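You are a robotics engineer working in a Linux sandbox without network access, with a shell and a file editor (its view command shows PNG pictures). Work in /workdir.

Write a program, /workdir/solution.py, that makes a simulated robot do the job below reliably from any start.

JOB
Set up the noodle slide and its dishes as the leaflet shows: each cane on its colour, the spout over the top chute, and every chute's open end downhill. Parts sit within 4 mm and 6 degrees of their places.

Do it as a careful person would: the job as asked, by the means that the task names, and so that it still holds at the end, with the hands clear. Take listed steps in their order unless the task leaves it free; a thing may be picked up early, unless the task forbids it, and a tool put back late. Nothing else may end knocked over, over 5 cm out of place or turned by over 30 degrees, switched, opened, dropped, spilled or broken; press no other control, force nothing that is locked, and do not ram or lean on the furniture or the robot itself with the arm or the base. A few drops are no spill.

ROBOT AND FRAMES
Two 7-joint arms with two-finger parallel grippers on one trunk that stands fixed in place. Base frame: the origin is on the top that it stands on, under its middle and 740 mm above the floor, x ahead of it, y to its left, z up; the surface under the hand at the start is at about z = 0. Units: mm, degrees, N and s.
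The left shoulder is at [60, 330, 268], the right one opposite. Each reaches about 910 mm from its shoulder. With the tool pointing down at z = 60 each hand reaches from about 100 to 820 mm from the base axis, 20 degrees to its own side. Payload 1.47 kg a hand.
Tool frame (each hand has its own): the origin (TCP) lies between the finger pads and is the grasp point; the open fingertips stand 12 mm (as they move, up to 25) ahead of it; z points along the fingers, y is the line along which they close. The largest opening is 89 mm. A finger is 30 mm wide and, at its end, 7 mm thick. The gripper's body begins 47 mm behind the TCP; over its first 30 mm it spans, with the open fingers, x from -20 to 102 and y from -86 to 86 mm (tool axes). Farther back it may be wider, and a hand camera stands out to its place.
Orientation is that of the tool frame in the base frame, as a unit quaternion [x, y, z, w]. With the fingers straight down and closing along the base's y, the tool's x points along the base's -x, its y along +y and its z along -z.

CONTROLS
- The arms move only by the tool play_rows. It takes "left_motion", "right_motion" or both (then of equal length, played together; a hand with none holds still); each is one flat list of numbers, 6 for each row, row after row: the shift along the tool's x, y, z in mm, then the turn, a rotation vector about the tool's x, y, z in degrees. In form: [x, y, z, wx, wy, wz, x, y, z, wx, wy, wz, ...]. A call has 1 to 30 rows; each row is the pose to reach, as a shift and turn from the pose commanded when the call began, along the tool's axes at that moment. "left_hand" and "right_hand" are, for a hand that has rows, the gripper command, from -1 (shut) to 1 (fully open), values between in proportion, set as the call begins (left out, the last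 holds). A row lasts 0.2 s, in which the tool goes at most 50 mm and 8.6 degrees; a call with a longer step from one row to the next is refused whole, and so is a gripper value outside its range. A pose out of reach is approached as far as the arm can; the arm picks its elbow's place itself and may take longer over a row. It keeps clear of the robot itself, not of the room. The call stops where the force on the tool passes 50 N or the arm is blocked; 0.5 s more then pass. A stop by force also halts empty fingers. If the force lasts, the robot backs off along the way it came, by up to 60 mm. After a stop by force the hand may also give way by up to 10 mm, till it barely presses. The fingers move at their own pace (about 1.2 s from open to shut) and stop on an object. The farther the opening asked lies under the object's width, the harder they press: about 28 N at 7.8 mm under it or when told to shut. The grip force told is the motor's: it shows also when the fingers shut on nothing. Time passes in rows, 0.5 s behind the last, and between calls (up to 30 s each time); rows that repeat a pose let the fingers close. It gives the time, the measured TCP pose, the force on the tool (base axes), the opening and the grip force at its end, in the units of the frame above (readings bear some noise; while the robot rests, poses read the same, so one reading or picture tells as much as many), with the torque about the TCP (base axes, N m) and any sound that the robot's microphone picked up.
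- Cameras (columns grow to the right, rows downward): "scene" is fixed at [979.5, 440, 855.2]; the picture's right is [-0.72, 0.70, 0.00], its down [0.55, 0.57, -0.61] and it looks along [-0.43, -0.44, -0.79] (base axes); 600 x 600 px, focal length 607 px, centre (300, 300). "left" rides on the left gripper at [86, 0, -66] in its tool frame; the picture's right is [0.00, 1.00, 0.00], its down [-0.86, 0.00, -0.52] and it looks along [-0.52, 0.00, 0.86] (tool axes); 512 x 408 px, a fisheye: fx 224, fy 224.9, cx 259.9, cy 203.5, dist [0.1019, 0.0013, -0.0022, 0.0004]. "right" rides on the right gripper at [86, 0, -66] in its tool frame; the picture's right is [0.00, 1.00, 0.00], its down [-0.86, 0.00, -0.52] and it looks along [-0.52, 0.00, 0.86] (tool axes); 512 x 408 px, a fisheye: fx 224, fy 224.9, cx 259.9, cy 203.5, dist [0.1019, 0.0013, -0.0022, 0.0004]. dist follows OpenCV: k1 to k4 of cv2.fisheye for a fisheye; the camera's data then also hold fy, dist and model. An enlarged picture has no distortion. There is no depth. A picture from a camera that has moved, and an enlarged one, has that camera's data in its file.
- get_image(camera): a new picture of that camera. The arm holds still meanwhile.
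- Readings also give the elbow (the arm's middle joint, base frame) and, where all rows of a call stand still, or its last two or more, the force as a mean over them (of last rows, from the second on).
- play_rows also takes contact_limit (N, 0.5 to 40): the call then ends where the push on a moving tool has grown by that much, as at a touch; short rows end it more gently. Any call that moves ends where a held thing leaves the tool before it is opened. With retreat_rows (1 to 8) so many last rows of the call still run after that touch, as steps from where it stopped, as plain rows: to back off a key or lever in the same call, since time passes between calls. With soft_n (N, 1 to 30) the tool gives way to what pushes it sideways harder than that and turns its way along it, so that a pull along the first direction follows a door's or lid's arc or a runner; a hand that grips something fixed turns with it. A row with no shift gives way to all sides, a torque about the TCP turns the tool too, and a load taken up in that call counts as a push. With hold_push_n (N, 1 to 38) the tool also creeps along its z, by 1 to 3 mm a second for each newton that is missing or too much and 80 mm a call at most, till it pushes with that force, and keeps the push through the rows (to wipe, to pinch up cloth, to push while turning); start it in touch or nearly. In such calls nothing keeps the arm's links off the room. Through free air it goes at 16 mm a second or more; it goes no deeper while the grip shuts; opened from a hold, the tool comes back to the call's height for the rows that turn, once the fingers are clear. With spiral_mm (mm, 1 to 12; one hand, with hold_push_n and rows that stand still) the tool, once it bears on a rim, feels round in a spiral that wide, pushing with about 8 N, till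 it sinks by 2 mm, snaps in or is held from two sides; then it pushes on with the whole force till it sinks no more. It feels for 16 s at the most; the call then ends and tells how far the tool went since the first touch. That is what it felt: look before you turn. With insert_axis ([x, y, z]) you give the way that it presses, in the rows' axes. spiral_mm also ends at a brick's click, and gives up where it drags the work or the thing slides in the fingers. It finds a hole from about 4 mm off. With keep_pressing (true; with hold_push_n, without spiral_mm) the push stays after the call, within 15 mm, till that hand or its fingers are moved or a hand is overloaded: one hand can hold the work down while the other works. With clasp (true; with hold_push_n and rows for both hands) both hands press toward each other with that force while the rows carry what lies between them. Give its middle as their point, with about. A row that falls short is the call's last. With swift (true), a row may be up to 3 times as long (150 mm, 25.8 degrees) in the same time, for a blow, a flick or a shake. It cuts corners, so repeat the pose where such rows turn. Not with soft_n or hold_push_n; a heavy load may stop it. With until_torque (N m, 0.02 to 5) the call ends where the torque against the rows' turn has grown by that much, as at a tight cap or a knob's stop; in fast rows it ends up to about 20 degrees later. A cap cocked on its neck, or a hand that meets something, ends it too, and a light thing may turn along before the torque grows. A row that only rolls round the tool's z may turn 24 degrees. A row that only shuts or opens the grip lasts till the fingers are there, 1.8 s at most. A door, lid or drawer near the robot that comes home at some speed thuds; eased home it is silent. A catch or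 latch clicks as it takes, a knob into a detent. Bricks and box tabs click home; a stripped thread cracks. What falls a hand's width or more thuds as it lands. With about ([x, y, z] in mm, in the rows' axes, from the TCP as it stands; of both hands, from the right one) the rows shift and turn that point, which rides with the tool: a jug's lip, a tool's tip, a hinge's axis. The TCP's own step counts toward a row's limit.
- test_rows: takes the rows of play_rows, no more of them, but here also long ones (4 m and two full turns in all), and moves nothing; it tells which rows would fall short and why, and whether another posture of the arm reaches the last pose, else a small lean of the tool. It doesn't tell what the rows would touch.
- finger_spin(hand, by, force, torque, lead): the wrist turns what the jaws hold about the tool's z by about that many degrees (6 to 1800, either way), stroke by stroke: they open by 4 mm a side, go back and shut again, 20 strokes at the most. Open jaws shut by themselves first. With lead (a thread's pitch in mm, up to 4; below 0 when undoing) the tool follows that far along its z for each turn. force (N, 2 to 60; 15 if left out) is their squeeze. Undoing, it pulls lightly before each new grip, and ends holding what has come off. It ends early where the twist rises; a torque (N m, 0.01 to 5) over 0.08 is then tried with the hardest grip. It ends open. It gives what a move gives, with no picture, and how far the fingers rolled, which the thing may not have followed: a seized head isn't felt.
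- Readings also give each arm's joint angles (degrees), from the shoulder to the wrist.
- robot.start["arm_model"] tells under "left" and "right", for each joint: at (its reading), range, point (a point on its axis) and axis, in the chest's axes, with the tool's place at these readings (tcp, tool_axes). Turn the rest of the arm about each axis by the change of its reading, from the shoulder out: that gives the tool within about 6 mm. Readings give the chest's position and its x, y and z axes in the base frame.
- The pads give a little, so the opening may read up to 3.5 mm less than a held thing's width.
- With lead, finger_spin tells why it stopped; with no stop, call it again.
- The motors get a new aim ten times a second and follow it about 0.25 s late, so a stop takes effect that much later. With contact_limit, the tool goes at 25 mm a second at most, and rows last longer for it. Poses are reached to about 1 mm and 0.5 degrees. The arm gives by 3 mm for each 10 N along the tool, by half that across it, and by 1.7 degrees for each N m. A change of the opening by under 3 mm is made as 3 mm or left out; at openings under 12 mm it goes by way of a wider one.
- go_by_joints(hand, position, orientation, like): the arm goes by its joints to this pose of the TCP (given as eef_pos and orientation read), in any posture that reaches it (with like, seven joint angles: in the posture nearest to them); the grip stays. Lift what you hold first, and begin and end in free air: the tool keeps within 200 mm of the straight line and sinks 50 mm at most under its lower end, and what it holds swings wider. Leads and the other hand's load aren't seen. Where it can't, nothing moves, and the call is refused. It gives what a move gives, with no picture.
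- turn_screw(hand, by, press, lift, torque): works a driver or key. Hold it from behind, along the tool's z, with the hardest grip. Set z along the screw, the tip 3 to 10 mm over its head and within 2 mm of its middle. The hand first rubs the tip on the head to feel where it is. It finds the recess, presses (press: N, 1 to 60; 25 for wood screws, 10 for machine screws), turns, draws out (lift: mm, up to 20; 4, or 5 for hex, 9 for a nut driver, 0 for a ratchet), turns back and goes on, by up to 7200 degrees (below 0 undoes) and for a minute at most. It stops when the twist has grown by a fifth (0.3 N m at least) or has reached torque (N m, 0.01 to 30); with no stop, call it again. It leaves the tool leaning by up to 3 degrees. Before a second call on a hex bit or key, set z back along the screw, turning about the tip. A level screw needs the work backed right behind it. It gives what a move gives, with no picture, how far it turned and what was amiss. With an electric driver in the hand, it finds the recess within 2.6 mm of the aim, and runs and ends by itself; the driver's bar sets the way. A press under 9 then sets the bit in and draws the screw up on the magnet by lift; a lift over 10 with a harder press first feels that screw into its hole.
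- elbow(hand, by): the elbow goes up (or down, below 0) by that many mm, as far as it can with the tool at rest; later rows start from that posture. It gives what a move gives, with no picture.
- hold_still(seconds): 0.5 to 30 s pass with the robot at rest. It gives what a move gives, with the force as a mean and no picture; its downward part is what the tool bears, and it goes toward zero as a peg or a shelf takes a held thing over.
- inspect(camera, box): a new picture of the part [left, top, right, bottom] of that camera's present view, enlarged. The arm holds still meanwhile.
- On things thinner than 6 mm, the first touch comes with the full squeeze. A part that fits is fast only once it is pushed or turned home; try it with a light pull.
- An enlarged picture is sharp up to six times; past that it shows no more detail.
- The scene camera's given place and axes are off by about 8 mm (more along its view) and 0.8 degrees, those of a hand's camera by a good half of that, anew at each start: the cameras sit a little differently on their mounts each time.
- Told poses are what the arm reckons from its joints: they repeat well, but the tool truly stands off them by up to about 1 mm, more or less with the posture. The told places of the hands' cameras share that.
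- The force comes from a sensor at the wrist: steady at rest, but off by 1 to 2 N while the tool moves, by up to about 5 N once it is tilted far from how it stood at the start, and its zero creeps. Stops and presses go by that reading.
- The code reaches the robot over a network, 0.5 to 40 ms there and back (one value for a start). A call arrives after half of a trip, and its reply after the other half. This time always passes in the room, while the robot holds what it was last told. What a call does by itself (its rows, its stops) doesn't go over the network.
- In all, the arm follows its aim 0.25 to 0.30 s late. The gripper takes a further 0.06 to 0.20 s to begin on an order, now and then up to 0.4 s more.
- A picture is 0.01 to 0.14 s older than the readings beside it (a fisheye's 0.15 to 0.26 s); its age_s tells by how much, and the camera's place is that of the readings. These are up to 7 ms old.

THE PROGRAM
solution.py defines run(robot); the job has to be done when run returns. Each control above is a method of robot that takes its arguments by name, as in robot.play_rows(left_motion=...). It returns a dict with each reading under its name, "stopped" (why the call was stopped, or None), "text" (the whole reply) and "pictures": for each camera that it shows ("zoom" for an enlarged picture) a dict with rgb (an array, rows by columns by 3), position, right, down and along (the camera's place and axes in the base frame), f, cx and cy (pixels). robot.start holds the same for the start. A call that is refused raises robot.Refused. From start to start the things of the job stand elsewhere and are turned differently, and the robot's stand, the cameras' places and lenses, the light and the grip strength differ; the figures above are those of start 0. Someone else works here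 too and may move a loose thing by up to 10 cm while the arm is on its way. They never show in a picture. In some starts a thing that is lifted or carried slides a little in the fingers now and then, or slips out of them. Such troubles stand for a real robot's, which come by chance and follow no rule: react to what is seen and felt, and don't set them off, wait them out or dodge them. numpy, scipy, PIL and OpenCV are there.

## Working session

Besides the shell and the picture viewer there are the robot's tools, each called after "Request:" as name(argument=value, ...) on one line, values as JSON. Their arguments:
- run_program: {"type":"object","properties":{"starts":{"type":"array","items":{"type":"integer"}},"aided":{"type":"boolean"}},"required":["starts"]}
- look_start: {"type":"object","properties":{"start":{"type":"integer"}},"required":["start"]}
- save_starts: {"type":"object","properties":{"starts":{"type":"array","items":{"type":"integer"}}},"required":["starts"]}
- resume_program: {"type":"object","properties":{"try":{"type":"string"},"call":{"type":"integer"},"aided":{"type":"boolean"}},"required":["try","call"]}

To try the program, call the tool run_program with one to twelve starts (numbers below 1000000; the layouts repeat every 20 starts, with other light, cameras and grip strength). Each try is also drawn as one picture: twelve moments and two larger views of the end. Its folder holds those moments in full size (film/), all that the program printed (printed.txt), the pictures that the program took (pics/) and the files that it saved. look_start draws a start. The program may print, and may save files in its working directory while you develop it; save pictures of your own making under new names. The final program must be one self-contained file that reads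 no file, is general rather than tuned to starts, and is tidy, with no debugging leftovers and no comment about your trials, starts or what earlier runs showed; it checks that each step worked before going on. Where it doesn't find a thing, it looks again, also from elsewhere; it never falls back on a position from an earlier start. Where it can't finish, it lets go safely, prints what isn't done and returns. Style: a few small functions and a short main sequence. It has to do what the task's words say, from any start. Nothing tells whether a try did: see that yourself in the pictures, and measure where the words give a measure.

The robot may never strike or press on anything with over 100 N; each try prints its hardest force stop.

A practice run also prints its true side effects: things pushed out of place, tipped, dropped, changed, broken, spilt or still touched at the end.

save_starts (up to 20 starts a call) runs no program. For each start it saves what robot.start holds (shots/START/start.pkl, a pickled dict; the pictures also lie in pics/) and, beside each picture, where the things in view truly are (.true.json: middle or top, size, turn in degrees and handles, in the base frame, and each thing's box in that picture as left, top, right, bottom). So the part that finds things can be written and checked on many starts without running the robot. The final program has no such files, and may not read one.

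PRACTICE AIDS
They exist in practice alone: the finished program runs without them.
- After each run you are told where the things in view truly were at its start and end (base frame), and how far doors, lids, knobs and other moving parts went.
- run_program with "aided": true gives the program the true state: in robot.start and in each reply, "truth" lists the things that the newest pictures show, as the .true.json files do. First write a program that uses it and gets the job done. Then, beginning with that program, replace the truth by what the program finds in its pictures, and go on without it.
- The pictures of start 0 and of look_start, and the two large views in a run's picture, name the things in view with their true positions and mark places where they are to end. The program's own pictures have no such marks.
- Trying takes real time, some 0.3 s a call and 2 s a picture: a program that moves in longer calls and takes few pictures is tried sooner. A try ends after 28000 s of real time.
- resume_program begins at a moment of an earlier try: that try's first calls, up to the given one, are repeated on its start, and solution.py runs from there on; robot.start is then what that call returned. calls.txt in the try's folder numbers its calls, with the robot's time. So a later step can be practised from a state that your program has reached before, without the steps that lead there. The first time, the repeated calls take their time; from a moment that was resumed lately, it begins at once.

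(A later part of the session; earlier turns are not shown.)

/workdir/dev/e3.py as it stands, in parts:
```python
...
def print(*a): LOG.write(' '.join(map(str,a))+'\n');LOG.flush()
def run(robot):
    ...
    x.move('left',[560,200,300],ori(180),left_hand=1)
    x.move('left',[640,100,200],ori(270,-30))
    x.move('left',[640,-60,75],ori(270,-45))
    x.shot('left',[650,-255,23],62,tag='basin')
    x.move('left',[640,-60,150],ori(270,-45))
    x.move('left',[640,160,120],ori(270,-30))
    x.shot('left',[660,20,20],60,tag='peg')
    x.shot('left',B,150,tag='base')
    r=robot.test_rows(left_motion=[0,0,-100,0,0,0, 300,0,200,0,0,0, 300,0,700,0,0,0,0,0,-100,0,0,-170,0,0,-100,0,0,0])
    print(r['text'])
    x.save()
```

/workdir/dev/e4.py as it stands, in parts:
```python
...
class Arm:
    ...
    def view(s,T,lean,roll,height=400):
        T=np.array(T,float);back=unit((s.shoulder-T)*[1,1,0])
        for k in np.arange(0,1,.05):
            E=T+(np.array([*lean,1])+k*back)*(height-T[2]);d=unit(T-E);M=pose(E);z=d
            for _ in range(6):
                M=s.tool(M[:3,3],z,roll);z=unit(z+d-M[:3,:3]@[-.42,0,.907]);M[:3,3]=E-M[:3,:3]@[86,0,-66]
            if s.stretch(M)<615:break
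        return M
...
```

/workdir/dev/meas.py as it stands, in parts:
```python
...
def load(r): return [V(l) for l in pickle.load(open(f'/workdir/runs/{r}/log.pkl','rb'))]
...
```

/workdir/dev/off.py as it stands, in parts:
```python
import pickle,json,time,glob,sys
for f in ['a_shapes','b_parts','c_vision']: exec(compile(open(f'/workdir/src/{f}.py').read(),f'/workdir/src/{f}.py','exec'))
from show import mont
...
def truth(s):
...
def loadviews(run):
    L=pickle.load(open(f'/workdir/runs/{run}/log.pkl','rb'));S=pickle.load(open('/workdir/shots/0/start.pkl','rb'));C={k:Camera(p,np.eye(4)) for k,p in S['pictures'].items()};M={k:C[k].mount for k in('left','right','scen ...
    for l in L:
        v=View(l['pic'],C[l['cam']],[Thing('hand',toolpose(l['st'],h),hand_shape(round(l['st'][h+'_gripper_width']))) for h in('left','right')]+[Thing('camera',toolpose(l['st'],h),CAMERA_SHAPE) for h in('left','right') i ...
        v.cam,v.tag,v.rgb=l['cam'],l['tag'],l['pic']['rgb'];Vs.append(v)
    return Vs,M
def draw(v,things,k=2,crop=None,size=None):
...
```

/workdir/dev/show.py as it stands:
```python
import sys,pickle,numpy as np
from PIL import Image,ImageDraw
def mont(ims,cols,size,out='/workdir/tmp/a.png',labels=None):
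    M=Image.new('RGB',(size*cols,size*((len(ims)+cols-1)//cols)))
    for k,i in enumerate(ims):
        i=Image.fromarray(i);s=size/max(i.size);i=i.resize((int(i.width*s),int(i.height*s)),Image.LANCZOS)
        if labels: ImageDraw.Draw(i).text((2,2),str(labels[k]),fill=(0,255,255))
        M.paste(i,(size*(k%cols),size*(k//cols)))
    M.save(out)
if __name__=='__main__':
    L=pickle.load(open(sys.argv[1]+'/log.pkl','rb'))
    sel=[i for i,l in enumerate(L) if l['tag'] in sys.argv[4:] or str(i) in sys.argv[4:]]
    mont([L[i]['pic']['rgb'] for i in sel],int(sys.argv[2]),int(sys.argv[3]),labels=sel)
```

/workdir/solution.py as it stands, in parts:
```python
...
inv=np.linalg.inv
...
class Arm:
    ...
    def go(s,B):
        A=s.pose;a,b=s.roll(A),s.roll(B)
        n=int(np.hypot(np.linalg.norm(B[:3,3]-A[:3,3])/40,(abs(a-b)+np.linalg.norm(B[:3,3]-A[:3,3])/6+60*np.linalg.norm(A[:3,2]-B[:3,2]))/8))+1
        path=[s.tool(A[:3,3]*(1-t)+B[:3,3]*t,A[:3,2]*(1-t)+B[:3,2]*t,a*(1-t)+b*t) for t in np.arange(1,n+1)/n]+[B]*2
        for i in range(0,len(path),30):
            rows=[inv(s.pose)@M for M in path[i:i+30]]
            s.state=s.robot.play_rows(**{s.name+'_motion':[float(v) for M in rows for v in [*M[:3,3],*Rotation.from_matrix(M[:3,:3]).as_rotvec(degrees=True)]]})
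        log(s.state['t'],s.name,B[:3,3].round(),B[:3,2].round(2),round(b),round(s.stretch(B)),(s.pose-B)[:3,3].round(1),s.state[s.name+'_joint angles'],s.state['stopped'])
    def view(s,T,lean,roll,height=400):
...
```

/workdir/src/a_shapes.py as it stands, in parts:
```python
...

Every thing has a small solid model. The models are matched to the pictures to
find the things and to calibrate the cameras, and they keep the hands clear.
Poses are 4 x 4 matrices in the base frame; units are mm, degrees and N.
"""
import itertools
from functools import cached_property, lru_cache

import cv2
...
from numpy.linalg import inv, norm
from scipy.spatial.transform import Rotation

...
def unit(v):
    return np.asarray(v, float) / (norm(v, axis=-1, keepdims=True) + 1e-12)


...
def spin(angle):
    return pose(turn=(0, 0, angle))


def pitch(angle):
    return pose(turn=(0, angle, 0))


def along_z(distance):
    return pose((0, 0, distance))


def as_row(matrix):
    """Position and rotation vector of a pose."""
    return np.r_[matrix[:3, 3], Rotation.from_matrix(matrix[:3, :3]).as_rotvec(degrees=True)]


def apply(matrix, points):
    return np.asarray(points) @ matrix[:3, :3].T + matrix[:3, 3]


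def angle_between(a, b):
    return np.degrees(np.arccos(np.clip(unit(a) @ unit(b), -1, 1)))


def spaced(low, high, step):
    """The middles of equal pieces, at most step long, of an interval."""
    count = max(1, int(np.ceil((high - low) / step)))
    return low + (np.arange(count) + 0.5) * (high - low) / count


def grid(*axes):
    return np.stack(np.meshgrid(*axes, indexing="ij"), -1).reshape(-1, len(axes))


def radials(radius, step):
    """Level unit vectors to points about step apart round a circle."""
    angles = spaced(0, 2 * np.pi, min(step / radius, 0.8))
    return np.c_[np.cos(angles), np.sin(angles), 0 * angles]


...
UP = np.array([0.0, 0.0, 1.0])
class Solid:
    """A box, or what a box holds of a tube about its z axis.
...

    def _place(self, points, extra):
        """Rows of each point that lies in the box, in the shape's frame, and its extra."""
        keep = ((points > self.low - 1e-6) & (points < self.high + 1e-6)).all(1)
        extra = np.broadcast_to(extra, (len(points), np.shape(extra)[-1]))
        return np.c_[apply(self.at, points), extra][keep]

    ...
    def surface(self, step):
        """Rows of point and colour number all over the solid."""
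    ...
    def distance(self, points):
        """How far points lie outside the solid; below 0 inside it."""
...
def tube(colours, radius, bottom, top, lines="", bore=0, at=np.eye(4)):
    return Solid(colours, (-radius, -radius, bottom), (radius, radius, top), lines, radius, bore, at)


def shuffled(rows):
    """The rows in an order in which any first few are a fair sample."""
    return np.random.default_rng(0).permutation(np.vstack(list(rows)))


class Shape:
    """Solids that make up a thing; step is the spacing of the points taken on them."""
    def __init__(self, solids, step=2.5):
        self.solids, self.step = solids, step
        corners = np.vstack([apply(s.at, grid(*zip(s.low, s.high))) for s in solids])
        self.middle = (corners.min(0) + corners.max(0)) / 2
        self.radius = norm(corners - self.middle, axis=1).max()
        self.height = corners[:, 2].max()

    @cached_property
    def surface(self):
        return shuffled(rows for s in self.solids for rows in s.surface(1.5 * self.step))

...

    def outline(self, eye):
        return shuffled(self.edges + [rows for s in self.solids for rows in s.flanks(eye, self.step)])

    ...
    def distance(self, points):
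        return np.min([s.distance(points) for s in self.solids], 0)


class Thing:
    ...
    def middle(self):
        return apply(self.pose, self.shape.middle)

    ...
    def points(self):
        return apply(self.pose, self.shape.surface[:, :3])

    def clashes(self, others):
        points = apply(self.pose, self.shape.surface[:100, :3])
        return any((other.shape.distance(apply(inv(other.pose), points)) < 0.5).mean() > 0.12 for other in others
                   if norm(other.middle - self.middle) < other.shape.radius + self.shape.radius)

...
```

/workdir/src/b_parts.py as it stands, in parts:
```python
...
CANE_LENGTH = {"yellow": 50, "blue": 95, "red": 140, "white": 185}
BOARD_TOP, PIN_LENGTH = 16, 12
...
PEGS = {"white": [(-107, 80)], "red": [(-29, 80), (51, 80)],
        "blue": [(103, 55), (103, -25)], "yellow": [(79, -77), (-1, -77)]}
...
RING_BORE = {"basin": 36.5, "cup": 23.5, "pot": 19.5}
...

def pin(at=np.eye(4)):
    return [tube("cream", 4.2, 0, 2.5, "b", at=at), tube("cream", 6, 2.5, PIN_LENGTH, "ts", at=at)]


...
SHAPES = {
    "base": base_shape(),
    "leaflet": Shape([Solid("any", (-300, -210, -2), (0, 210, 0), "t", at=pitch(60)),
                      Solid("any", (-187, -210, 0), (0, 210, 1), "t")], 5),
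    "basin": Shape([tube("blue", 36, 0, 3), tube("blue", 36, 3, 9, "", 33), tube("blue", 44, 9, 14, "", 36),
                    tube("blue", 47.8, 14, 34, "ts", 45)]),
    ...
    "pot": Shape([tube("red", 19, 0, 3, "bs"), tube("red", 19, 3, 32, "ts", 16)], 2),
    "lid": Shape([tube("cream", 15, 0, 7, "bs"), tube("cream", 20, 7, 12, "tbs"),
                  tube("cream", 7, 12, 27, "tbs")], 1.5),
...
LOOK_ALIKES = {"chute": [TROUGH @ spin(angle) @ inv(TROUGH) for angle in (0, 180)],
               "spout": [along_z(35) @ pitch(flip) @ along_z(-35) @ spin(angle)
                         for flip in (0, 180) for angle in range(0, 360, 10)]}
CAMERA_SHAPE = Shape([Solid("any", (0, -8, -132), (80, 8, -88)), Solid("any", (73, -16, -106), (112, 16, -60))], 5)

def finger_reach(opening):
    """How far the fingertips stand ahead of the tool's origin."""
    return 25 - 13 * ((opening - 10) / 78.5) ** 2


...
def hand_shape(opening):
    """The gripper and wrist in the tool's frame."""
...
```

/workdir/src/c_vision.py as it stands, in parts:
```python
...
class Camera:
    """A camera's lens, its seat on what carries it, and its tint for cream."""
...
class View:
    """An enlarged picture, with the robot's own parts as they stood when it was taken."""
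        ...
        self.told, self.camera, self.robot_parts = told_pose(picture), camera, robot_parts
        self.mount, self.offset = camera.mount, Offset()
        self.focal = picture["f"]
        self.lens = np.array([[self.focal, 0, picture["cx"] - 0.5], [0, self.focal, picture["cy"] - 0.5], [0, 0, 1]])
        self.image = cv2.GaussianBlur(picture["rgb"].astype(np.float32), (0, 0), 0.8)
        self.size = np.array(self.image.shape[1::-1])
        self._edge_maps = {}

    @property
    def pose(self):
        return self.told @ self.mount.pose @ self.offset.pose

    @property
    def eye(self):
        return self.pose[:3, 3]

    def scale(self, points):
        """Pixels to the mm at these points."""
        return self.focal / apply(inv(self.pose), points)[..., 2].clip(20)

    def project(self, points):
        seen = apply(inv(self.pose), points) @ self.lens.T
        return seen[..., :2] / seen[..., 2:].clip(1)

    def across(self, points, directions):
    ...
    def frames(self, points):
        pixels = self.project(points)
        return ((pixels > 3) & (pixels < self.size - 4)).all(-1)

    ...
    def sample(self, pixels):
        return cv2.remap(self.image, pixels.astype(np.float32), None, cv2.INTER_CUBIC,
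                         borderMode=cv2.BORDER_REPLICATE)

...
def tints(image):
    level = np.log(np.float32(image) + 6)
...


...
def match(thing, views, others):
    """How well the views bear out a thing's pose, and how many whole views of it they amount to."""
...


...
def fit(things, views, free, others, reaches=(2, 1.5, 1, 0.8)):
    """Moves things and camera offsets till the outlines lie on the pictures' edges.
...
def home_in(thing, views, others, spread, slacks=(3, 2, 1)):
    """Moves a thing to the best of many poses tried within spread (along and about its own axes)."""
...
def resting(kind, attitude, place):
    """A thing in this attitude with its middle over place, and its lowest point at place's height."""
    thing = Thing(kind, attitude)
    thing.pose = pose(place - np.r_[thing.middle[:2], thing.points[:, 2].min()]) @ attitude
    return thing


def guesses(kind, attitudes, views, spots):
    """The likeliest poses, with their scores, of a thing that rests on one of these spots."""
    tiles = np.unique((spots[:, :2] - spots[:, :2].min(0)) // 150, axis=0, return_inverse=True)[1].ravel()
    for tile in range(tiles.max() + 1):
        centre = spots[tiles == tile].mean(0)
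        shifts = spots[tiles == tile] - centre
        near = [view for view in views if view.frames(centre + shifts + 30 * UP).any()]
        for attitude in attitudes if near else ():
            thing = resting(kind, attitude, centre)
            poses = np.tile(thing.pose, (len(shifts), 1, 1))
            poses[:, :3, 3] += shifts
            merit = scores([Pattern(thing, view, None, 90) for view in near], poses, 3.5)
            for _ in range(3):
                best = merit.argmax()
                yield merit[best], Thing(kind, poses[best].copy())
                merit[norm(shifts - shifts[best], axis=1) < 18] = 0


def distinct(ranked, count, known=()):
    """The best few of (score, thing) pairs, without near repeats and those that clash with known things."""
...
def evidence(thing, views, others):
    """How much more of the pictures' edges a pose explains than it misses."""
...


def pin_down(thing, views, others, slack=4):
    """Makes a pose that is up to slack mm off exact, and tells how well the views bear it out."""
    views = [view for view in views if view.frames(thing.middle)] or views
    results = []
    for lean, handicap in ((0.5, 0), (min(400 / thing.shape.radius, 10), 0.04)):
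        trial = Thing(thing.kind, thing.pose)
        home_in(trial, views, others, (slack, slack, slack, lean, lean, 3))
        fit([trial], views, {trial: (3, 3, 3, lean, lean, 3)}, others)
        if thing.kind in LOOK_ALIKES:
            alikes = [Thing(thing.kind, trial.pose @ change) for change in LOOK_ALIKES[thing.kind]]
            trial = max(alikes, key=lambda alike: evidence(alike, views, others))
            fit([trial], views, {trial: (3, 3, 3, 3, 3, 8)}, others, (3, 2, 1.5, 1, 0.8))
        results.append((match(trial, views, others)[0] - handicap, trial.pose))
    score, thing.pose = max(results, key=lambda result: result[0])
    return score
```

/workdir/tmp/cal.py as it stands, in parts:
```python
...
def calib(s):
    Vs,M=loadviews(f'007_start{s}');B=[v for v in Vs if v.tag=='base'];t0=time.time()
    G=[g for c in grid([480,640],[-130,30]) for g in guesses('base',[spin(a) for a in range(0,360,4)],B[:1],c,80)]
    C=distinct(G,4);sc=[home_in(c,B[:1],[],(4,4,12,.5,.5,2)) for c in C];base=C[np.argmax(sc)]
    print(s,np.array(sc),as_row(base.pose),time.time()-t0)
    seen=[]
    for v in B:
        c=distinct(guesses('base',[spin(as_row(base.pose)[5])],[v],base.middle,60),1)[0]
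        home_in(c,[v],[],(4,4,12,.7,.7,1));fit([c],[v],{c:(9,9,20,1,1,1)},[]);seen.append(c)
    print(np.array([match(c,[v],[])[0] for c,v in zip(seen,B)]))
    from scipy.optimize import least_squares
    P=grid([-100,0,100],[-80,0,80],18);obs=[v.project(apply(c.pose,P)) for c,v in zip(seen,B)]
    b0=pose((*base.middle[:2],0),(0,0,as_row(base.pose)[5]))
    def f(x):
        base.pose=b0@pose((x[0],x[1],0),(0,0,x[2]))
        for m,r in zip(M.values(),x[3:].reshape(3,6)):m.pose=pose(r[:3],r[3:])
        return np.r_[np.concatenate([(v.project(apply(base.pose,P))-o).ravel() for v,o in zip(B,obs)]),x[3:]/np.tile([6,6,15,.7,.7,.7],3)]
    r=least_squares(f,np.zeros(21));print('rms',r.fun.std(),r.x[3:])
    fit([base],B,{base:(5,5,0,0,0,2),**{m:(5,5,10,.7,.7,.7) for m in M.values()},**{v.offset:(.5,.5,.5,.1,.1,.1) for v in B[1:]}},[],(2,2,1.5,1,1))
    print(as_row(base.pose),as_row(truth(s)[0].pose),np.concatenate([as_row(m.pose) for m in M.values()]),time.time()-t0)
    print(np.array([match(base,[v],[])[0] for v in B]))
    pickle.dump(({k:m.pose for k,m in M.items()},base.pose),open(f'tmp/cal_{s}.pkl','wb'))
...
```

View /workdir/tmp/a.png

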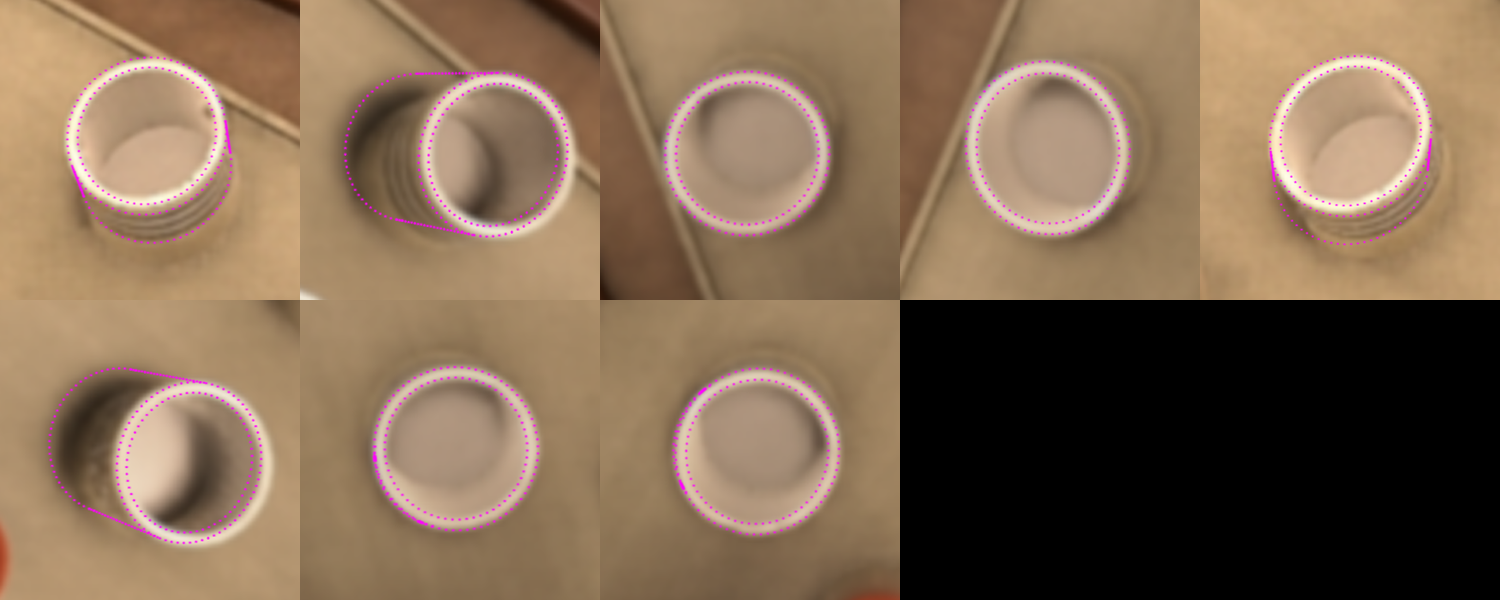

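```bash
cd /workdir && python3 - <<'E'
p='src/c_vision.py';s=open(p).read()
a=s.index('def pin_down')
s=s[:a]+'''def pin_down(thing, views, others, slack=4):
    """Makes a pose that is up to slack mm off exact, and tells how well the views bear it out.

    The thing keeps its lean unless another one is clearly better.
    """
    views = [view for view in views if view.frames(thing.middle)] or views
    others = [other for other in others if other is not thing]
    steady, leaning = Thing(thing.kind, thing.pose), Thing(thing.kind, thing.pose)
    for trial, lean in ((steady, 0.3), (leaning, min(400 / thing.shape.radius, 10))):
        home_in(trial, views, others, (slack, slack, slack, lean, lean, 3))
        fit([trial], views, {trial: (3, 3, 3, lean, lean, 3)}, others)
        if thing.kind in LOOK_ALIKES:
            alikes = [Thing(thing.kind, trial.pose @ change) for change in LOOK_ALIKES[thing.kind]]
            trial.pose = max(alikes, key=lambda alike: (alike.bottom > -4, evidence(alike, views, others))).pose
            fit([trial], views, {trial: (3, 3, 3, lean, lean, 8)}, others, (3, 2, 1.5, 1, 0.8))
    clearly = evidence(leaning, views, others) > 1.15 * evidence(steady, views, others)
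    thing.pose = (leaning if clearly or 2 < thing.lean < 178 or steady.lean > 2 else steady).pose
    return match(thing, views, others)[0]
'''
s=s.replace("clearly or 2 < thing.lean < 178 or steady.lean > 2","clearly or 2 < steady.lean < 178")
s=s.replace("thing.points[:, 2].min()","thing.bottom")
s=s.replace('''        for attitude in attitudes if near else ():
            thing = resting''','''        promise = 0
        for tried, attitude in enumerate(shuffled([attitudes])):
            if not near or (tried > 7 and promise < 0.3):
                break
            thing = resting''').replace('''            for _ in range(3):
                best = merit.argmax()''','''            promise = max(promise, merit.max())
            for _ in range(3):
                best = merit.argmax()''')
open(p,'w').write(s)
p='src/a_shapes.py';s=open(p).read()
s=s.replace('''    def clashes''','''    @property
    def bottom(self):
        return self.points[:, 2].min()

    @property
    def lean(self):
        return angle_between(self.pose[:3, 2], UP)

    def clashes''')
s=s.replace('''    def _place(self''','''    def moved(self, change):
        return Solid(f"{self.skin} {self.cut}", self.low, self.high, self.lines, self.outer, self.bore, change @ self.at)

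    def _place(self''')
open(p,'w').write(s)
p='src/b_parts.py';s=open(p).read()
a=s.index('    "basin": Shape');b=s.index('    "lid": Shape')
s=s[:a]+'''    "basin": Shape([*beaker("blue", 36, 9, ""), tube("blue", 44, 9, 14, "", 36), tube("blue", 47.8, 14, 34, "ts", 45)]),
    "basket": Shape([*beaker("wicker", 28, 10, ""), tube("wicker", 36, 10, 17, "", 28),
                     tube("wicker", 39.8, 17, 44, "ts", 37)]),
    "cup": Shape(beaker("white", 23, 46), 2),
    "pot": Shape(beaker("red", 19, 32), 2),
'''+s[b:]
s=s.replace('''def pin(''','''def beaker(colour, radius, height, lines="tbs"):
    return [tube(colour, radius - 3, 0, 3, "t"), tube(colour, radius, 0, height, lines, radius - 3)]


def pin(''')
open(p,'w').write(s)
E
cat > tmp/t3.py <<'E'
from off import *
ims=[]
for s in[1,9,10,13]:
  Vs,M=loadviews(f'007_start{s}');m,b=pickle.load(open(f'tmp/cal_{s}.pkl','rb'))
  for k in M:M[k].pose=m[k]
  T=truth(s)
  for t in T[1:7]:
    V=[v for v in Vs if v.tag=='side' and v.frames(t.middle)]
    c=Thing(t.kind,pose((2,1,-3))@t.pose);sc=pin_down(c,V,[]);print(s,t.kind,(c.pose-t.pose)[:3,3],'%.1f %.2f'%(c.lean,sc))
    if s==13 and t.kind in('basin','basket'):ims+=[draw(v,[c],3,c.middle,58) for v in V][:4]
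mont(ims,4,400)
E
./py tmp/t3.py
```

```text
1 basin [-0.95  0.69 -1.68] 0.2 0.89
1 basket [-1.    0.27 -0.51] 0.1 0.82
1 cup [-1.29  0.33 -0.77] 0.2 0.66
1 cup [-0.85  0.03  0.03] 0.1 0.71
1 pot [-1.09 -0.1  -0.58] 0.2 0.65
1 lid [-0.84 -0.14  1.53] 0.5 0.87
9 basin [0.5  1.86 0.58] 0.3 0.85
9 basket [1.56 2.07 0.05] 0.2 0.78
9 cup [0.17 1.43 0.91] 0.4 0.78
9 cup [0.29 1.19 0.91] 0.5 0.82
9 pot [0.8  1.36 0.08] 0.1 0.67
9 lid [ 0.59  1.09 -0.02] 0.4 0.86
10 basin [ 1.5  -1.36  0.13] 0.4 0.86
10 basket [-1.51 -2.44  0.12] 0.5 0.86
10 cup [0.01 1.08 1.51] 0.1 0.69
10 cup [0.44 0.26 2.12] 0.3 0.67
10 pot [-1.65  0.34  0.03] 0.5 0.62
10 lid [-0.68  1.42  1.91] 0.4 0.53
13 basin [-0.68 -0.32 -0.18] 0.0 0.91
13 basket [-0.54 -0.26 -0.31] 0.1 0.85
13 cup [-0.52 -0.29  0.37] 0.1 0.74
13 cup [-0.93 -0.49  0.02] 0.5 0.72
13 pot [-0.81 -0.46  0.01] 0.5 0.63
13 lid [-0.39 -0.26  1.08] 0.6 0.87
```

View /workdir/tmp/a.png

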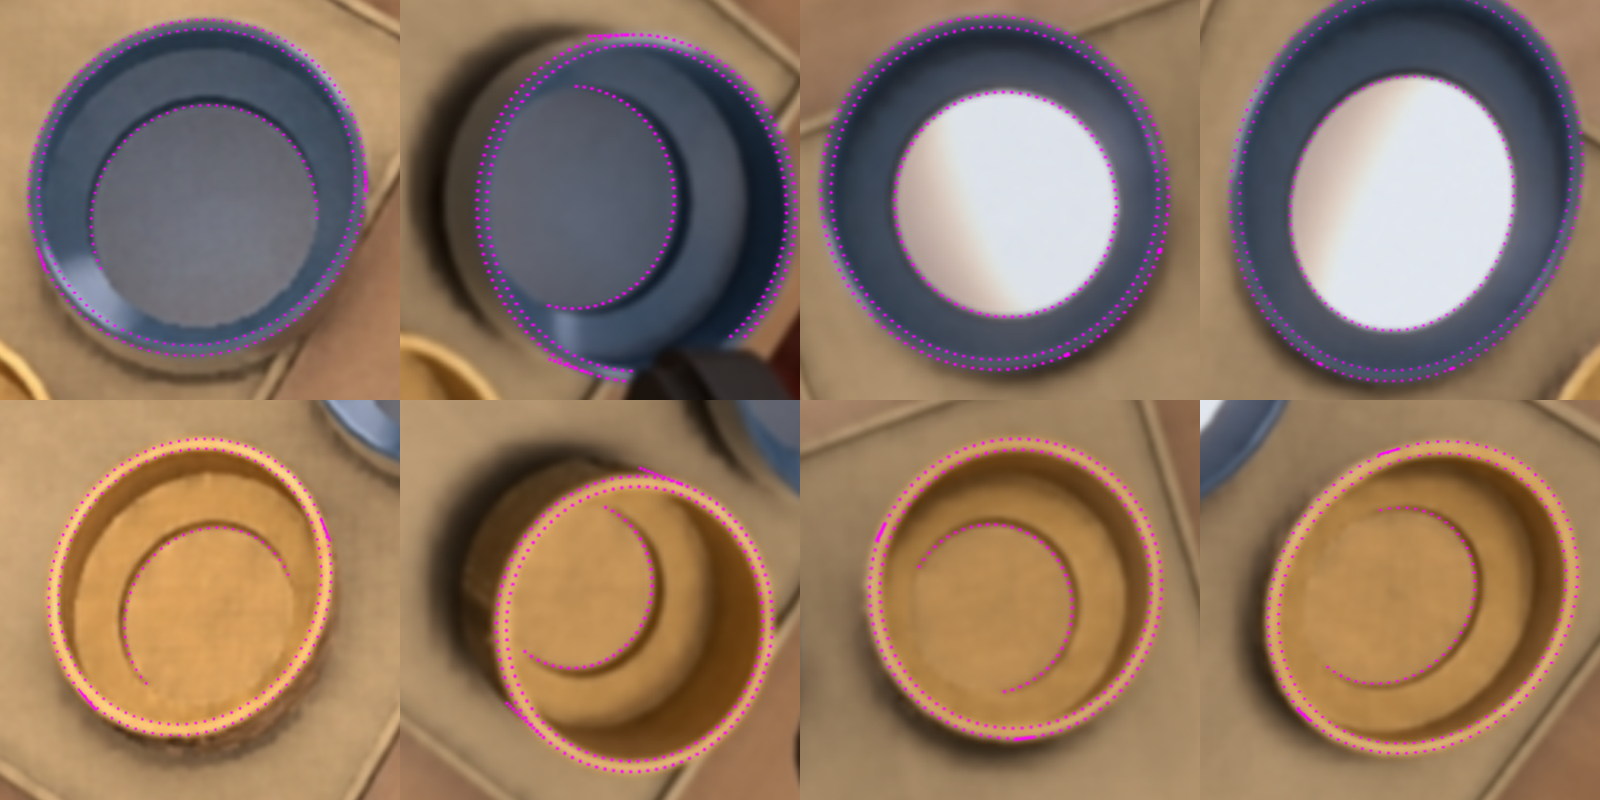

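```bash
cd /workdir && python3 - <<'E'
p='src/b_parts.py';s=open(p).read()
a=s.index('    "basin": Shape');b=s.index('    "cup": Shape')
s=s[:a]+'''    "basin": Shape([*beaker("blue", 36, 6, ""), tube("blue", 42, 6, 11, "", 39), tube("blue", 45, 11, 14, "", 43),
                    tube("blue", 47.8, 14, 34, "tbs", 45)]),
    "basket": Shape([*beaker("wicker", 28, 6, ""), tube("wicker", 34, 6, 12, "", 31), tube("wicker", 37, 12, 17, "", 35),
                     tube("wicker", 39.8, 17, 44, "tbs", 37)]),
'''+s[b:]
s=s.replace('''CAMERA_SHAPE =''','''# Where jaws can take a part: its width there, how far off its axis, and between which heights.
HOLDS = {"basin": [(6, 45.3, 15, 34)], "basket": [(80, 0, 17, 44)], "cup": [(46, 0, 0, 46)], "pot": [(38, 0, 0, 32)],
         "lid": [(14, 0, 12, 27)], "chute": [(40, 0, 36, 52)], "spout": [(42, 0, 12, 58)],
         **{colour + " cane": [(24, 0, 0, length)] for colour, length in CANE_LENGTH.items()}}
CAMERA_SHAPE =''')
s+='''

def leaflet_steps():
    """Each step's part, its pose on the base, and how deep it sinks into its seat."""
    for kind, ring, height, depth in (("basin", "basin", 0, 6), ("basket", "basin", 3, 25), ("cup", "cup", 0, 6),
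                                      ("pot", "pot", 0, 6), ("lid", "pot", 25, 7)):
        yield from (Step(kind, pose((x, y, BOARD_TOP + height)), depth) for x, y in RINGS[ring])
    for colour, length in CANE_LENGTH.items():
        pegs = np.array(PEGS[colour])
        yield from (Step(colour + " cane", pose((x, y, BOARD_TOP)), 20) for x, y in pegs)
        x, y = pegs[-1] - pegs[0]
        seat = pose((*pegs.mean(0), BOARD_TOP + length - PIN_LENGTH)) @ spin(np.degrees(np.arctan2(y, x)))
        yield Step("spout" if colour == "white" else "chute", seat, PIN_LENGTH)


Step = namedtuple("Step", "kind seat depth")
STEPS = list(leaflet_steps())
'''
open(p,'w').write(s)
p='src/a_shapes.py';s=open(p).read()
s=s.replace('''import itertools
''','''import itertools
from collections import Counter, namedtuple
''').replace('''from scipy.spatial.transform''','''from scipy.optimize import least_squares
from scipy.spatial.transform''')
s=s.replace('''        self.middle = (corners.min(0) + corners.max(0)) / 2
        self.radius = norm(corners - self.middle, axis=1).max()
        self.height = corners[:, 2].max()
''','''        self.middle, self.half_size = (corners.max(0) + corners.min(0)) / 2, np.ptp(corners, axis=0) / 2
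        self.radius = norm(corners - self.middle, axis=1).max()
''')
s=s.replace('''    def outline(self, eye):''','''    def moved(self, change):
        return Shape([solid.moved(change) for solid in self.solids], self.step)

    def outline(self, eye):''')
s=s.replace('''def spaced(''','''def gap(a, b):
    """How far apart two poses are."""
    return norm(a[:3, 3] - b[:3, 3])


def ball(centre, radius):
    return centre + radius * unit(grid(*[range(-2, 3)] * 3))


def spaced(''')
open(p,'w').write(s)
E
cat > src/d_robot.py <<'E'


# ---------------------------------------------------------------- the robot

OPEN = 88.8
HEADROOM = 300


class Setback(Exception):
    """Something went wrong that another try may mend."""


class Arm:
    def __init__(self, rig, name):
        self.rig, self.name, self.side = rig, name, 1 if name == "left" else -1
        self.shoulder = np.add(rig.state["chest position"], rig.state["arm_model"][name]["point"][0])
        self.park = self.tool(np.array([330, 520 * self.side, 360]), -UP, 50)
        self.load, self.load_width = None, 0

    @property
    def pose(self):
        turn = Rotation.from_quat(self.rig.state[self.name + "_orientation"]).as_rotvec(degrees=True)
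        return pose(self.rig.state[self.name + "_eef_pos"], turn)

    @property
    def opening(self):
        return self.rig.state[self.name + "_gripper_width"]

    def tool(self, position, direction, roll):
        """The pose that points in direction, with the camera rolled that far from the shoulder's side."""
        z = unit(direction)
        y = unit(np.cross(z, self.shoulder - position))
        matrix = pose(position)
        matrix[:3, :3] = np.c_[np.cross(y, z), y, z]
        return matrix @ spin(-self.side * roll)

    def roll(self, tools):
        x, y, _, _ = (inv(tools) @ np.r_[self.shoulder, 1]).T
        return np.degrees(np.arctan2(self.side * y, x)) % 360

    def strain(self, tools):
        """0 for a pose within easy reach, more near the arm's limits, and infinite beyond them."""
        x, y, z, _ = (inv(tools) @ np.r_[self.shoulder, 1]).T
        stretch = np.hypot(np.hypot(x, y) - 76, z + 247)
        from_trunk = norm((tools @ (0, 0, -200, 1))[..., :2], axis=-1).T
        excess = np.clip([(stretch - 590) / 42, (300 - stretch) / 60, (abs(self.roll(tools) - 168) - 120) / 30,
                          (200 - np.hypot(x, y)) / 80, (300 - from_trunk) / 70], 0, None)
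        return np.where(excess.max(0) > 1, np.inf, (excess ** 2).sum(0)).T

    def raised(self, tool, height):
        """The pose lifted to that height, or as near to it as the arm reaches."""
        lifted = (along_z(lift) @ tool for lift in np.arange(height - tool[2, 3], 0, -10))
        return next((higher for higher in lifted if self.strain(higher) < np.inf), tool)

    def viewpoint(self, target, lean, roll):
        """A pose over everything from which the camera sees target, with about this lean and roll."""
        options = grid(*[np.linspace(-1, 1, 11)] * 2, 1, range(50, 300, 45))
        behind_lens = pitch(25) @ pose(-self.rig.cameras[self.name].seat[:3, 3])
        tools = np.array([self.tool(target + option[:3] * max(420 - target[2], 220), -option[:3], option[3])
                          for option in options]) @ behind_lens
        misses = norm((options - (*lean, 1, roll)) / (0.2, 0.2, 1, 60), axis=1) ** 2
        return tools[(2 * self.strain(tools) + misses + 50 * (tools[:, 2, 2] > -0.6)).argmin()]

    def way(self, start, end, step=42):
        """Poses at most step apart on a straight way that keeps the wrist within its range."""
        first, last = (np.r_[p[:3, 3], p[:3, 2], self.roll(p)] for p in (start, end))
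        for count in itertools.count(int(gap(start, end) / step) + 1):
            poses = [self.tool(v[:3], v[3:6], v[6]) for v in np.linspace(first, last, count + 1)]
            if max(norm((b - a)[:3, :3]) for a, b in zip(poses, poses[1:])) < 0.18:
                return poses[1:]

    def follow(self, poses, **options):
        """Goes through the poses, and tells whether it reached the last."""
        for first in range(0, len(poses), 30):
            part = poses[first:first + 30]
            rows = np.ravel([as_row(inv(self.pose) @ target) for target in part]).tolist()
            reply = self.rig.call("play_rows", **{self.name + "_motion": rows}, **options)
            if self.load and self.opening < self.load_width / 2:
                self.load = None
                raise Setback("it slipped out of the fingers")
            if reply["stopped"] or gap(self.pose, part[-1]) > 7 or norm((self.pose - part[-1])[:3, :3]) > 0.06:
                return False
        return True

    def slide(self, end, step=15, **options):
        return self.follow(self.way(self.pose, end, step) + [end], **options)

    def travel(self, corners):
        poses = []
        for start, end in zip([self.pose, *corners], corners):
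            poses += self.way(start, end) + [end] if norm(end - start) > 0.01 else []
        if not self.follow(poses):
            raise Setback(f"the {self.name} arm did not get through")

    def grip(self, opening):
        if abs(opening - self.opening) > 1:
            self.follow([self.pose], **{self.name + "_hand": 2 * min(opening, OPEN) / OPEN - 1})


class Rig:
    """The robot with its newest readings."""

    def __init__(self, robot):
        self.robot, self.state = robot, dict(robot.start)
        self.arms = {name: Arm(self, name) for name in ("left", "right")}
        self.cameras = {name: Camera(robot.start["pictures"][name], self.carrier(name)) for name in (*self.arms, "scene")}

    def call(self, control, **arguments):
        try:
            reply = getattr(self.robot, control)(**arguments)
        except self.robot.Refused as refusal:
            raise Setback(f"the robot refused: {refusal}") from refusal
        self.state.update(reply)
        return reply

    def carrier(self, camera_name):
        return self.arms[camera_name].pose if camera_name in self.arms else np.eye(4)

    def look(self, points, *camera_names):
        """Enlarged views of these points, from those of the cameras that have them in sight."""
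        views = []
        for name in camera_names:
            left, top, right, bottom = box = self.cameras[name].box(self.carrier(name), points)
            if min(right - left, bottom - top) > 20:
                picture = self.call("inspect", camera=name, box=box)["pictures"]["zoom"]
                parts = [Thing("hand", arm.pose, hand_shape(round(arm.opening))) for arm in self.arms.values()]
                parts += [Thing("camera", arm.pose, CAMERA_SHAPE) for arm in self.arms.values() if arm.name != name]
                views.append(View(picture, self.cameras[name], parts))
        return views
E
cat > src/e_plan.py <<'E'


# ---------------------------------------------------------------- planning

AMPLE = 22
BACK_OFF = along_z(-48)
HOVER = 12
Grasp = namedtuple("Grasp", "pose width opening cost")
Plan = namedtuple("Plan", "arm thing grasp source target")


def cloud_of(things):
    return np.vstack([np.empty((0, 3))] + [thing.points[::2] for thing in things])


def clearance(shapes, tools, cloud):
    """The least room, up to AMPLE, between the cloud and the shapes that the tool carries through these poses."""
    local = np.vstack([apply(inv(tool), cloud) for tool in tools])
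    return min(shape.distance(local[(abs(local - shape.middle) < shape.half_size + AMPLE).all(1)]).min(initial=AMPLE)
               for shape in shapes)


def route(arm, start, end, shapes, cloud, lowest=0):
    """The corners of the lowest clear way up, across and down, or None."""
    best, most = None, 8
    for height in np.arange(max(lowest, min(start[2, 3], end[2, 3])), 480, 20):
        rise, fall = arm.raised(start, height), arm.raised(end, height)
        way = np.array([rise, *arm.way(rise, fall, 20)])
        room = clearance(shapes, way, cloud) if arm.strain(way[2:]).sum() < np.inf else 0
        if room > most:
            best, most = [rise, fall, end], room
        if room == AMPLE:
            break
    return best


@lru_cache(None)
def grasps(kind):
    """Ways to take a part, as poses of the tool in the part's frame; the cost is low for a firm hold."""
    found = []
    for (width, offset, low, high), tilt in itertools.product(HOLDS[kind], (0, 10, 20, 30, 40, 50, 60, 75, 90)):
        bites = [(5, 6), (10, 6), (10, 10), (14, 14), (20, 6), (20, 18)] + [((high - low) / 2, 6)] * (tilt > 45)
        for (down, bite), lean in itertools.product(bites, {tilt, -tilt}):
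            tip = pose((0, offset, high - down)) @ pitch(180 + lean) @ along_z(bite)
            x, _, z = apply(inv(tip), grid(0, offset, np.arange(low, high))).T
            contact = ((abs(x) < 15) & (z < 0)).sum()
            if contact > 8 and z.min() > -55:
                for play, cost in ((11, 0), (5, 0.5)) if width < 70 else ((4.4, 0),):
                    cost += 60 / min(contact, 12 + (high - low) / 3)
                    found.append(Grasp(tip @ along_z(-finger_reach(width)), width, round(width + 2 * play), cost))
    return found


def fits_jaws(kind, grasp, turn):
    """Whether the fingers are clear of the rest of the part."""
    points = apply(inv(turn @ grasp.pose), SHAPES[kind].surface[:, :3])
    beside = points[abs(points[:, 1]) > grasp.width / 2 + 2.5]
    return clearance([hand_shape(grasp.width), hand_shape(grasp.opening)], [np.eye(4)], beside) > 3


def effort(arm, tools):
    """What speaks against these poses of the tool, whatever stands about."""
    tilt = angle_between(tools[..., :3, 2], -UP)
    return arm.strain(tools) + (tilt / 30) ** 2 + (tilt / 55) ** 6


def crowding(tool, grasp, cloud):
    """A cost for the lack of room that a hand has at this pose and on its way there."""
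    shapes = hand_shape(grasp.opening), CAMERA_SHAPE
    lowest = min(Thing("hand", tool, shape).bottom for shape in (*shapes, hand_shape(grasp.width)))
    room = min(lowest, clearance(shapes, [tool], cloud))
    if room > 2.5:
        ways = [tool @ BACK_OFF, along_z(60) @ tool @ BACK_OFF, along_z(30) @ tool, along_z(80) @ tool]
        room = min(room, clearance(shapes, ways, cloud))
    return (30 / min(room, 12) - 2.5 + max(20 - lowest, 0) / 8) if room > 2.5 else np.inf


def roomiest(options, efforts, grasp, clouds, budget):
    """The cheapest of the options (each a pose of the tool for each cloud) within the budget, and its cost."""
    best = None
    for index in np.argsort(efforts):
        cost = efforts[index]
        for tool, cloud in zip(options[index], clouds):
            cost += crowding(tool, grasp, cloud) if cost < budget - 0.2 else np.inf
        if cost < budget:
            best, budget = options[index], cost
    return best, budget if best is not None else np.inf


def handlings(arm, thing, goal, any_turn, shunned):
    """For each grasp, the poses that it gives the tool at the part and at its goal, with their efforts."""
    turns = [spin(angle) for angle in range(0, 360, 180 if thing.kind == "chute" else 15)]
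    for grasp in grasps(thing.kind):
        free = turns if thing.kind == "spout" or fits_jaws(thing.kind, grasp, turns[0]) else []
        tools = np.array([thing.pose, goal]) @ (np.reshape(free, (-1, 1, 4, 4)) @ grasp.pose)
        efforts = effort(arm, tools)
        for index in np.flatnonzero(efforts[:, 0] < 20):
            efforts[index, 0] += sum(3 for tool in shunned if norm((tool - tools[index, 0])[:3, :3]) < 0.6)
            if thing.kind == "spout" and not fits_jaws(thing.kind, grasp, free[index]):
                efforts[index, 0] = np.inf
        least = efforts.min(0, initial=np.inf).sum() if any_turn else efforts.sum(1).min(initial=np.inf)
        yield grasp.cost + least, arm, thing, grasp, tools, efforts


def choose_plan(arms, choices, things, goal, depth, any_turn, shunned):
    """The easiest way to bring one of the choices to goal, or None. Shunned poses of the tool have failed before."""
    best, budget = None, 30
    clouds = {thing: cloud_of(other for other in things if other is not thing) for thing in choices}
    near = {thing: [cloud[norm(cloud[:, :2] - at[:2, 3], axis=1) < 140 + cloud[:, 2]] for at in (thing.pose, goal)]
            for thing, cloud in clouds.items()}
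    ranked = [entry for arm in arms for thing in choices for entry in handlings(arm, thing, goal, any_turn, shunned)]
    for least, arm, thing, grasp, tools, efforts in sorted(ranked, key=lambda entry: entry[0]):
        if least > budget - 0.2:
            break
        cost, chosen = least, []
        for ends in (slice(0, 1), slice(1, 2)) if any_turn else (slice(0, 2),):
            sums = efforts[:, ends].sum(1)
            option, extra = roomiest(tools[:, ends], sums - sums.min(), grasp, near[thing][ends], budget - cost)
            cost, chosen = cost + extra, chosen + [option]
        if cost < budget:
            source, target = np.vstack(chosen)
            shapes = hand_shape(grasp.width), CAMERA_SHAPE, thing.shape.moved(inv(source) @ thing.pose)
            if route(arm, source, along_z(depth + HOVER) @ target, shapes, clouds[thing]):
                best, budget = Plan(arm, thing, grasp, source, target), cost
    return best
E
cat > src/f_table.py <<'E'


# ---------------------------------------------------------------- what is on the table

SURE, LIKELY, DOUBTFUL = 0.6, 0.5, 0.33
MIDDLE = np.array([550.0, -40.0, 0.0])
SIDES = [np.array([470.0, -350.0, 0.0]), np.array([470.0, 270.0, 0.0])]


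def attitudes(kind, tumbled):
    """Turns in which a part may rest; tumbled takes in those after a fall."""
    tilts = (0, 37, 90, 143, 180) if tumbled else (0, 37, 90) if kind == "spout" else (0,)
    return [spin(yaw) @ pitch(tilt) @ spin(90) for tilt in tilts
            for yaw in spaced(0, 360, 650 / SHAPES[kind].radius if tilt % 180 or kind in LOOK_ALIKES else 360)]


def sight(kind, yaws, views, centre, half_width):
    """The best match for a big, level thing near centre, or None; the views may be far off in depth."""
    spots = centre * (1, 1, 0) + grid(*[spaced(-half_width, half_width, 5)] * 2, 2)
    things = distinct(guesses(kind, [spin(yaw) for yaw in yaws], views, spots), 5)
    for thing in things:
        home_in(thing, views, [], (4, 4, 12, 0.6, 0.6, 2))
        fit([thing], views, {thing: (9, 9, 20, 1, 1, 2)}, [])
    rated = {thing: match(thing, views, [])[0] for thing in things}
    return max((thing for thing in things if rated[thing] > 0.42), key=rated.get, default=None)


class Table:
    """The things that are known: built holds the base and what is set up on it, loose the rest."""

    def __init__(self, rig):
        self.rig, self.built, self.loose = rig, [], []

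    @property
    def things(self):
        return self.built + self.loose

    @property
    def missing(self):
        return Counter(step.kind for step in STEPS) - Counter(thing.kind for thing in self.things)

    def goal(self, step):
        return self.built[0].pose @ step.seat

    def go(self, arm, end):
        """Takes the hand to end: an empty one high over everything, a loaded one low."""
        shapes = [hand_shape(round(arm.opening)), CAMERA_SHAPE]
        shapes += [arm.load.shape.moved(arm.load.pose)] if arm.load else []
        corners = route(arm, arm.pose, end, shapes, cloud_of(self.things), 0 if arm.load else HEADROOM)
        if not corners:
            raise Setback(f"the {arm.name} hand has no clear way")
        arm.travel(corners)

    def park(self, but=None):
        for arm in self.rig.arms.values():
            if arm is not but and gap(arm.pose, arm.park) > 20:
                self.go(arm, arm.park)

    def circle(self, centre, radius, angles, lean=0.35, arm=None):
        """Views of a place by a hand's camera, from these sides."""
        arm = arm or min(self.rig.arms.values(), key=lambda a: norm(a.shoulder - centre))
        self.park(but=arm)
        views = []
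        for angle, roll in zip(angles, itertools.cycle((50, 150, 240, 150))):
            self.go(arm, arm.viewpoint(centre, lean * spin(angle * arm.side)[:2, 0], roll))
            arm.grip(OPEN)
            views += self.rig.look(ball(centre, radius), arm.name)
        return views

    def find_base(self):
        """A rough pose of the base, and the view that showed it."""
        for by_hand, centre in itertools.product((False, True), (MIDDLE, *SIDES)):
            views = self.circle(centre, 260, [180]) if by_hand else self.rig.look(ball(centre, 260), "scene")
            base = sight("base", range(0, 360, 4), views, centre, 150)
            if base:
                return base
        raise Setback("the base is not to be seen")

    def calibrate(self):
        """Finds the base, and from it how each camera truly sits and how it renders colours."""
        base = self.find_base()
        yaw, centre = as_row(base.pose)[5], base.middle * (1, 1, 0)
        views = self.rig.look(ball(centre, 200), "scene")
        views += [view for arm in self.rig.arms.values() for view in self.circle(centre, 175, (180, 90, 0), arm=arm)]
        marks = grid((-100, 0, 100), (-80, 0, 80), BOARD_TOP)
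        sighted = {view: sight("base", [yaw], [view], centre, 60) for view in views}
        pixels = {view: view.project(apply(thing.pose, marks)) for view, thing in sighted.items() if thing}
        if len({view.camera for view in pixels}) < 3:
            raise Setback("a camera does not show the base")
        play = {camera.mount: (6, 6, 15, 0.7, 0.7, 0.7) for camera in self.rig.cameras.values()}

        def misfit(values):
            base.pose = pose(centre + (*values[:2], 0)) @ spin(yaw + values[2])
            for mount, row in zip(play, values[3:].reshape(3, 6) * list(play.values())):
                mount.pose = pose(row[:3], row[3:])
            return np.r_[np.ravel([v.project(apply(base.pose, marks)) - seen for v, seen in pixels.items()]), values[3:]]

        misfit(least_squares(misfit, np.zeros(21)).x)
        play.update({view.offset: (0.5, 0.5, 0.5, 0.1, 0.1, 0.1) for view in views[1:]})
        fit([base], pixels, {base: (5, 5, 0, 0, 0, 2), **play}, [], (2, 2, 1.5, 1, 1))
        rings = apply(base.pose, np.vstack([(x, y, BOARD_TOP + 6) + (RING_BORE[kind] + 2) * radials(20, 4)
                                            for kind in RINGS for x, y in RINGS[kind]]))
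        for view in pixels:
            view.camera.cream = np.median(tints(view.sample(view.project(rings)[None])[0]), 0) + RING_TO_CREAM
        self.built = [base]

    def survey(self):
        self.built, self.loose = [], []
        self.park()
        self.calibrate()
        self.park()
        behind = self.built[0].middle * (0.4, 1, 1)
        views = self.rig.look(ball(behind + 100 * UP, 400), "scene")
        views += [view for arm in self.rig.arms.values()
                  for view in self.circle(behind + (50, 150 * arm.side, 0), 260, [50], 0.6, arm)]
        leaflet = sight("leaflet", np.arange(-30, 31, 1.5), views, behind, 220)
        if not leaflet:
            raise Setback("the leaflet is not to be seen")
        self.loose = [leaflet]
        self.complete()

    def study(self, thing):
        """Looks closely at a thing from several sides, and tells whether it is there."""
        angles, lean = ((0, 90, 180, 270), 0.8) if thing.kind == "spout" else ((130, 0), 0.45)
        views = self.circle(thing.middle, thing.shape.radius + 20, angles, lean)
        views += self.rig.look(ball(thing.middle, thing.shape.radius + 20), "scene")
        return pin_down(thing, views, self.things) > LIKELY

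    def search(self, centre, radius, angles, tumbled):
        """Looks for the missing parts round centre."""
        views = self.rig.look(ball(centre + 30 * UP, radius + 30), "scene") + self.circle(centre, radius, angles)
        spots = centre * (1, 1, 0) + grid(*[spaced(-radius - 30, radius + 30, 5)] * 2, 3)
        spots[self.built[0].shape.distance(apply(inv(self.built[0].pose), spots)) < 0, 2] += BOARD_TOP
        found = [thing for kind, count in self.missing.items()
                 for thing in distinct(guesses(kind, attitudes(kind, tumbled), views, spots), count + 3, self.things)]
        rated = {thing: pin_down(thing, views, self.things) for thing in found}
        for thing in sorted(found, key=rated.get, reverse=True):
            if self.missing[thing.kind] and not thing.clashes(self.things):
                score, shown = match(thing, views, self.things)
                if (score > SURE and shown > 2.5 and thing.kind != "spout") or (score > 0.45 and self.study(thing)):
                    self.loose.append(thing)

    def complete(self, hints=()):
        """Searches till no part is missing: near the hints, then all over the table, then from other sides."""
        rounds = [(hint, 160, (180, 80, -30), True) for hint in hints]
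        rounds += [(side, 260, (180, 80, -30), bool(len(hints))) for side in SIDES]
        rounds += [(place, 220, (120, 20, -100), True) for place in grid((330, 600), (-400, -40, 320), 0)]
        for arguments in rounds:
            if self.missing:
                self.search(*arguments)

    def watch(self):
        """Checks that the loose parts are still where they were, and finds those that are not."""
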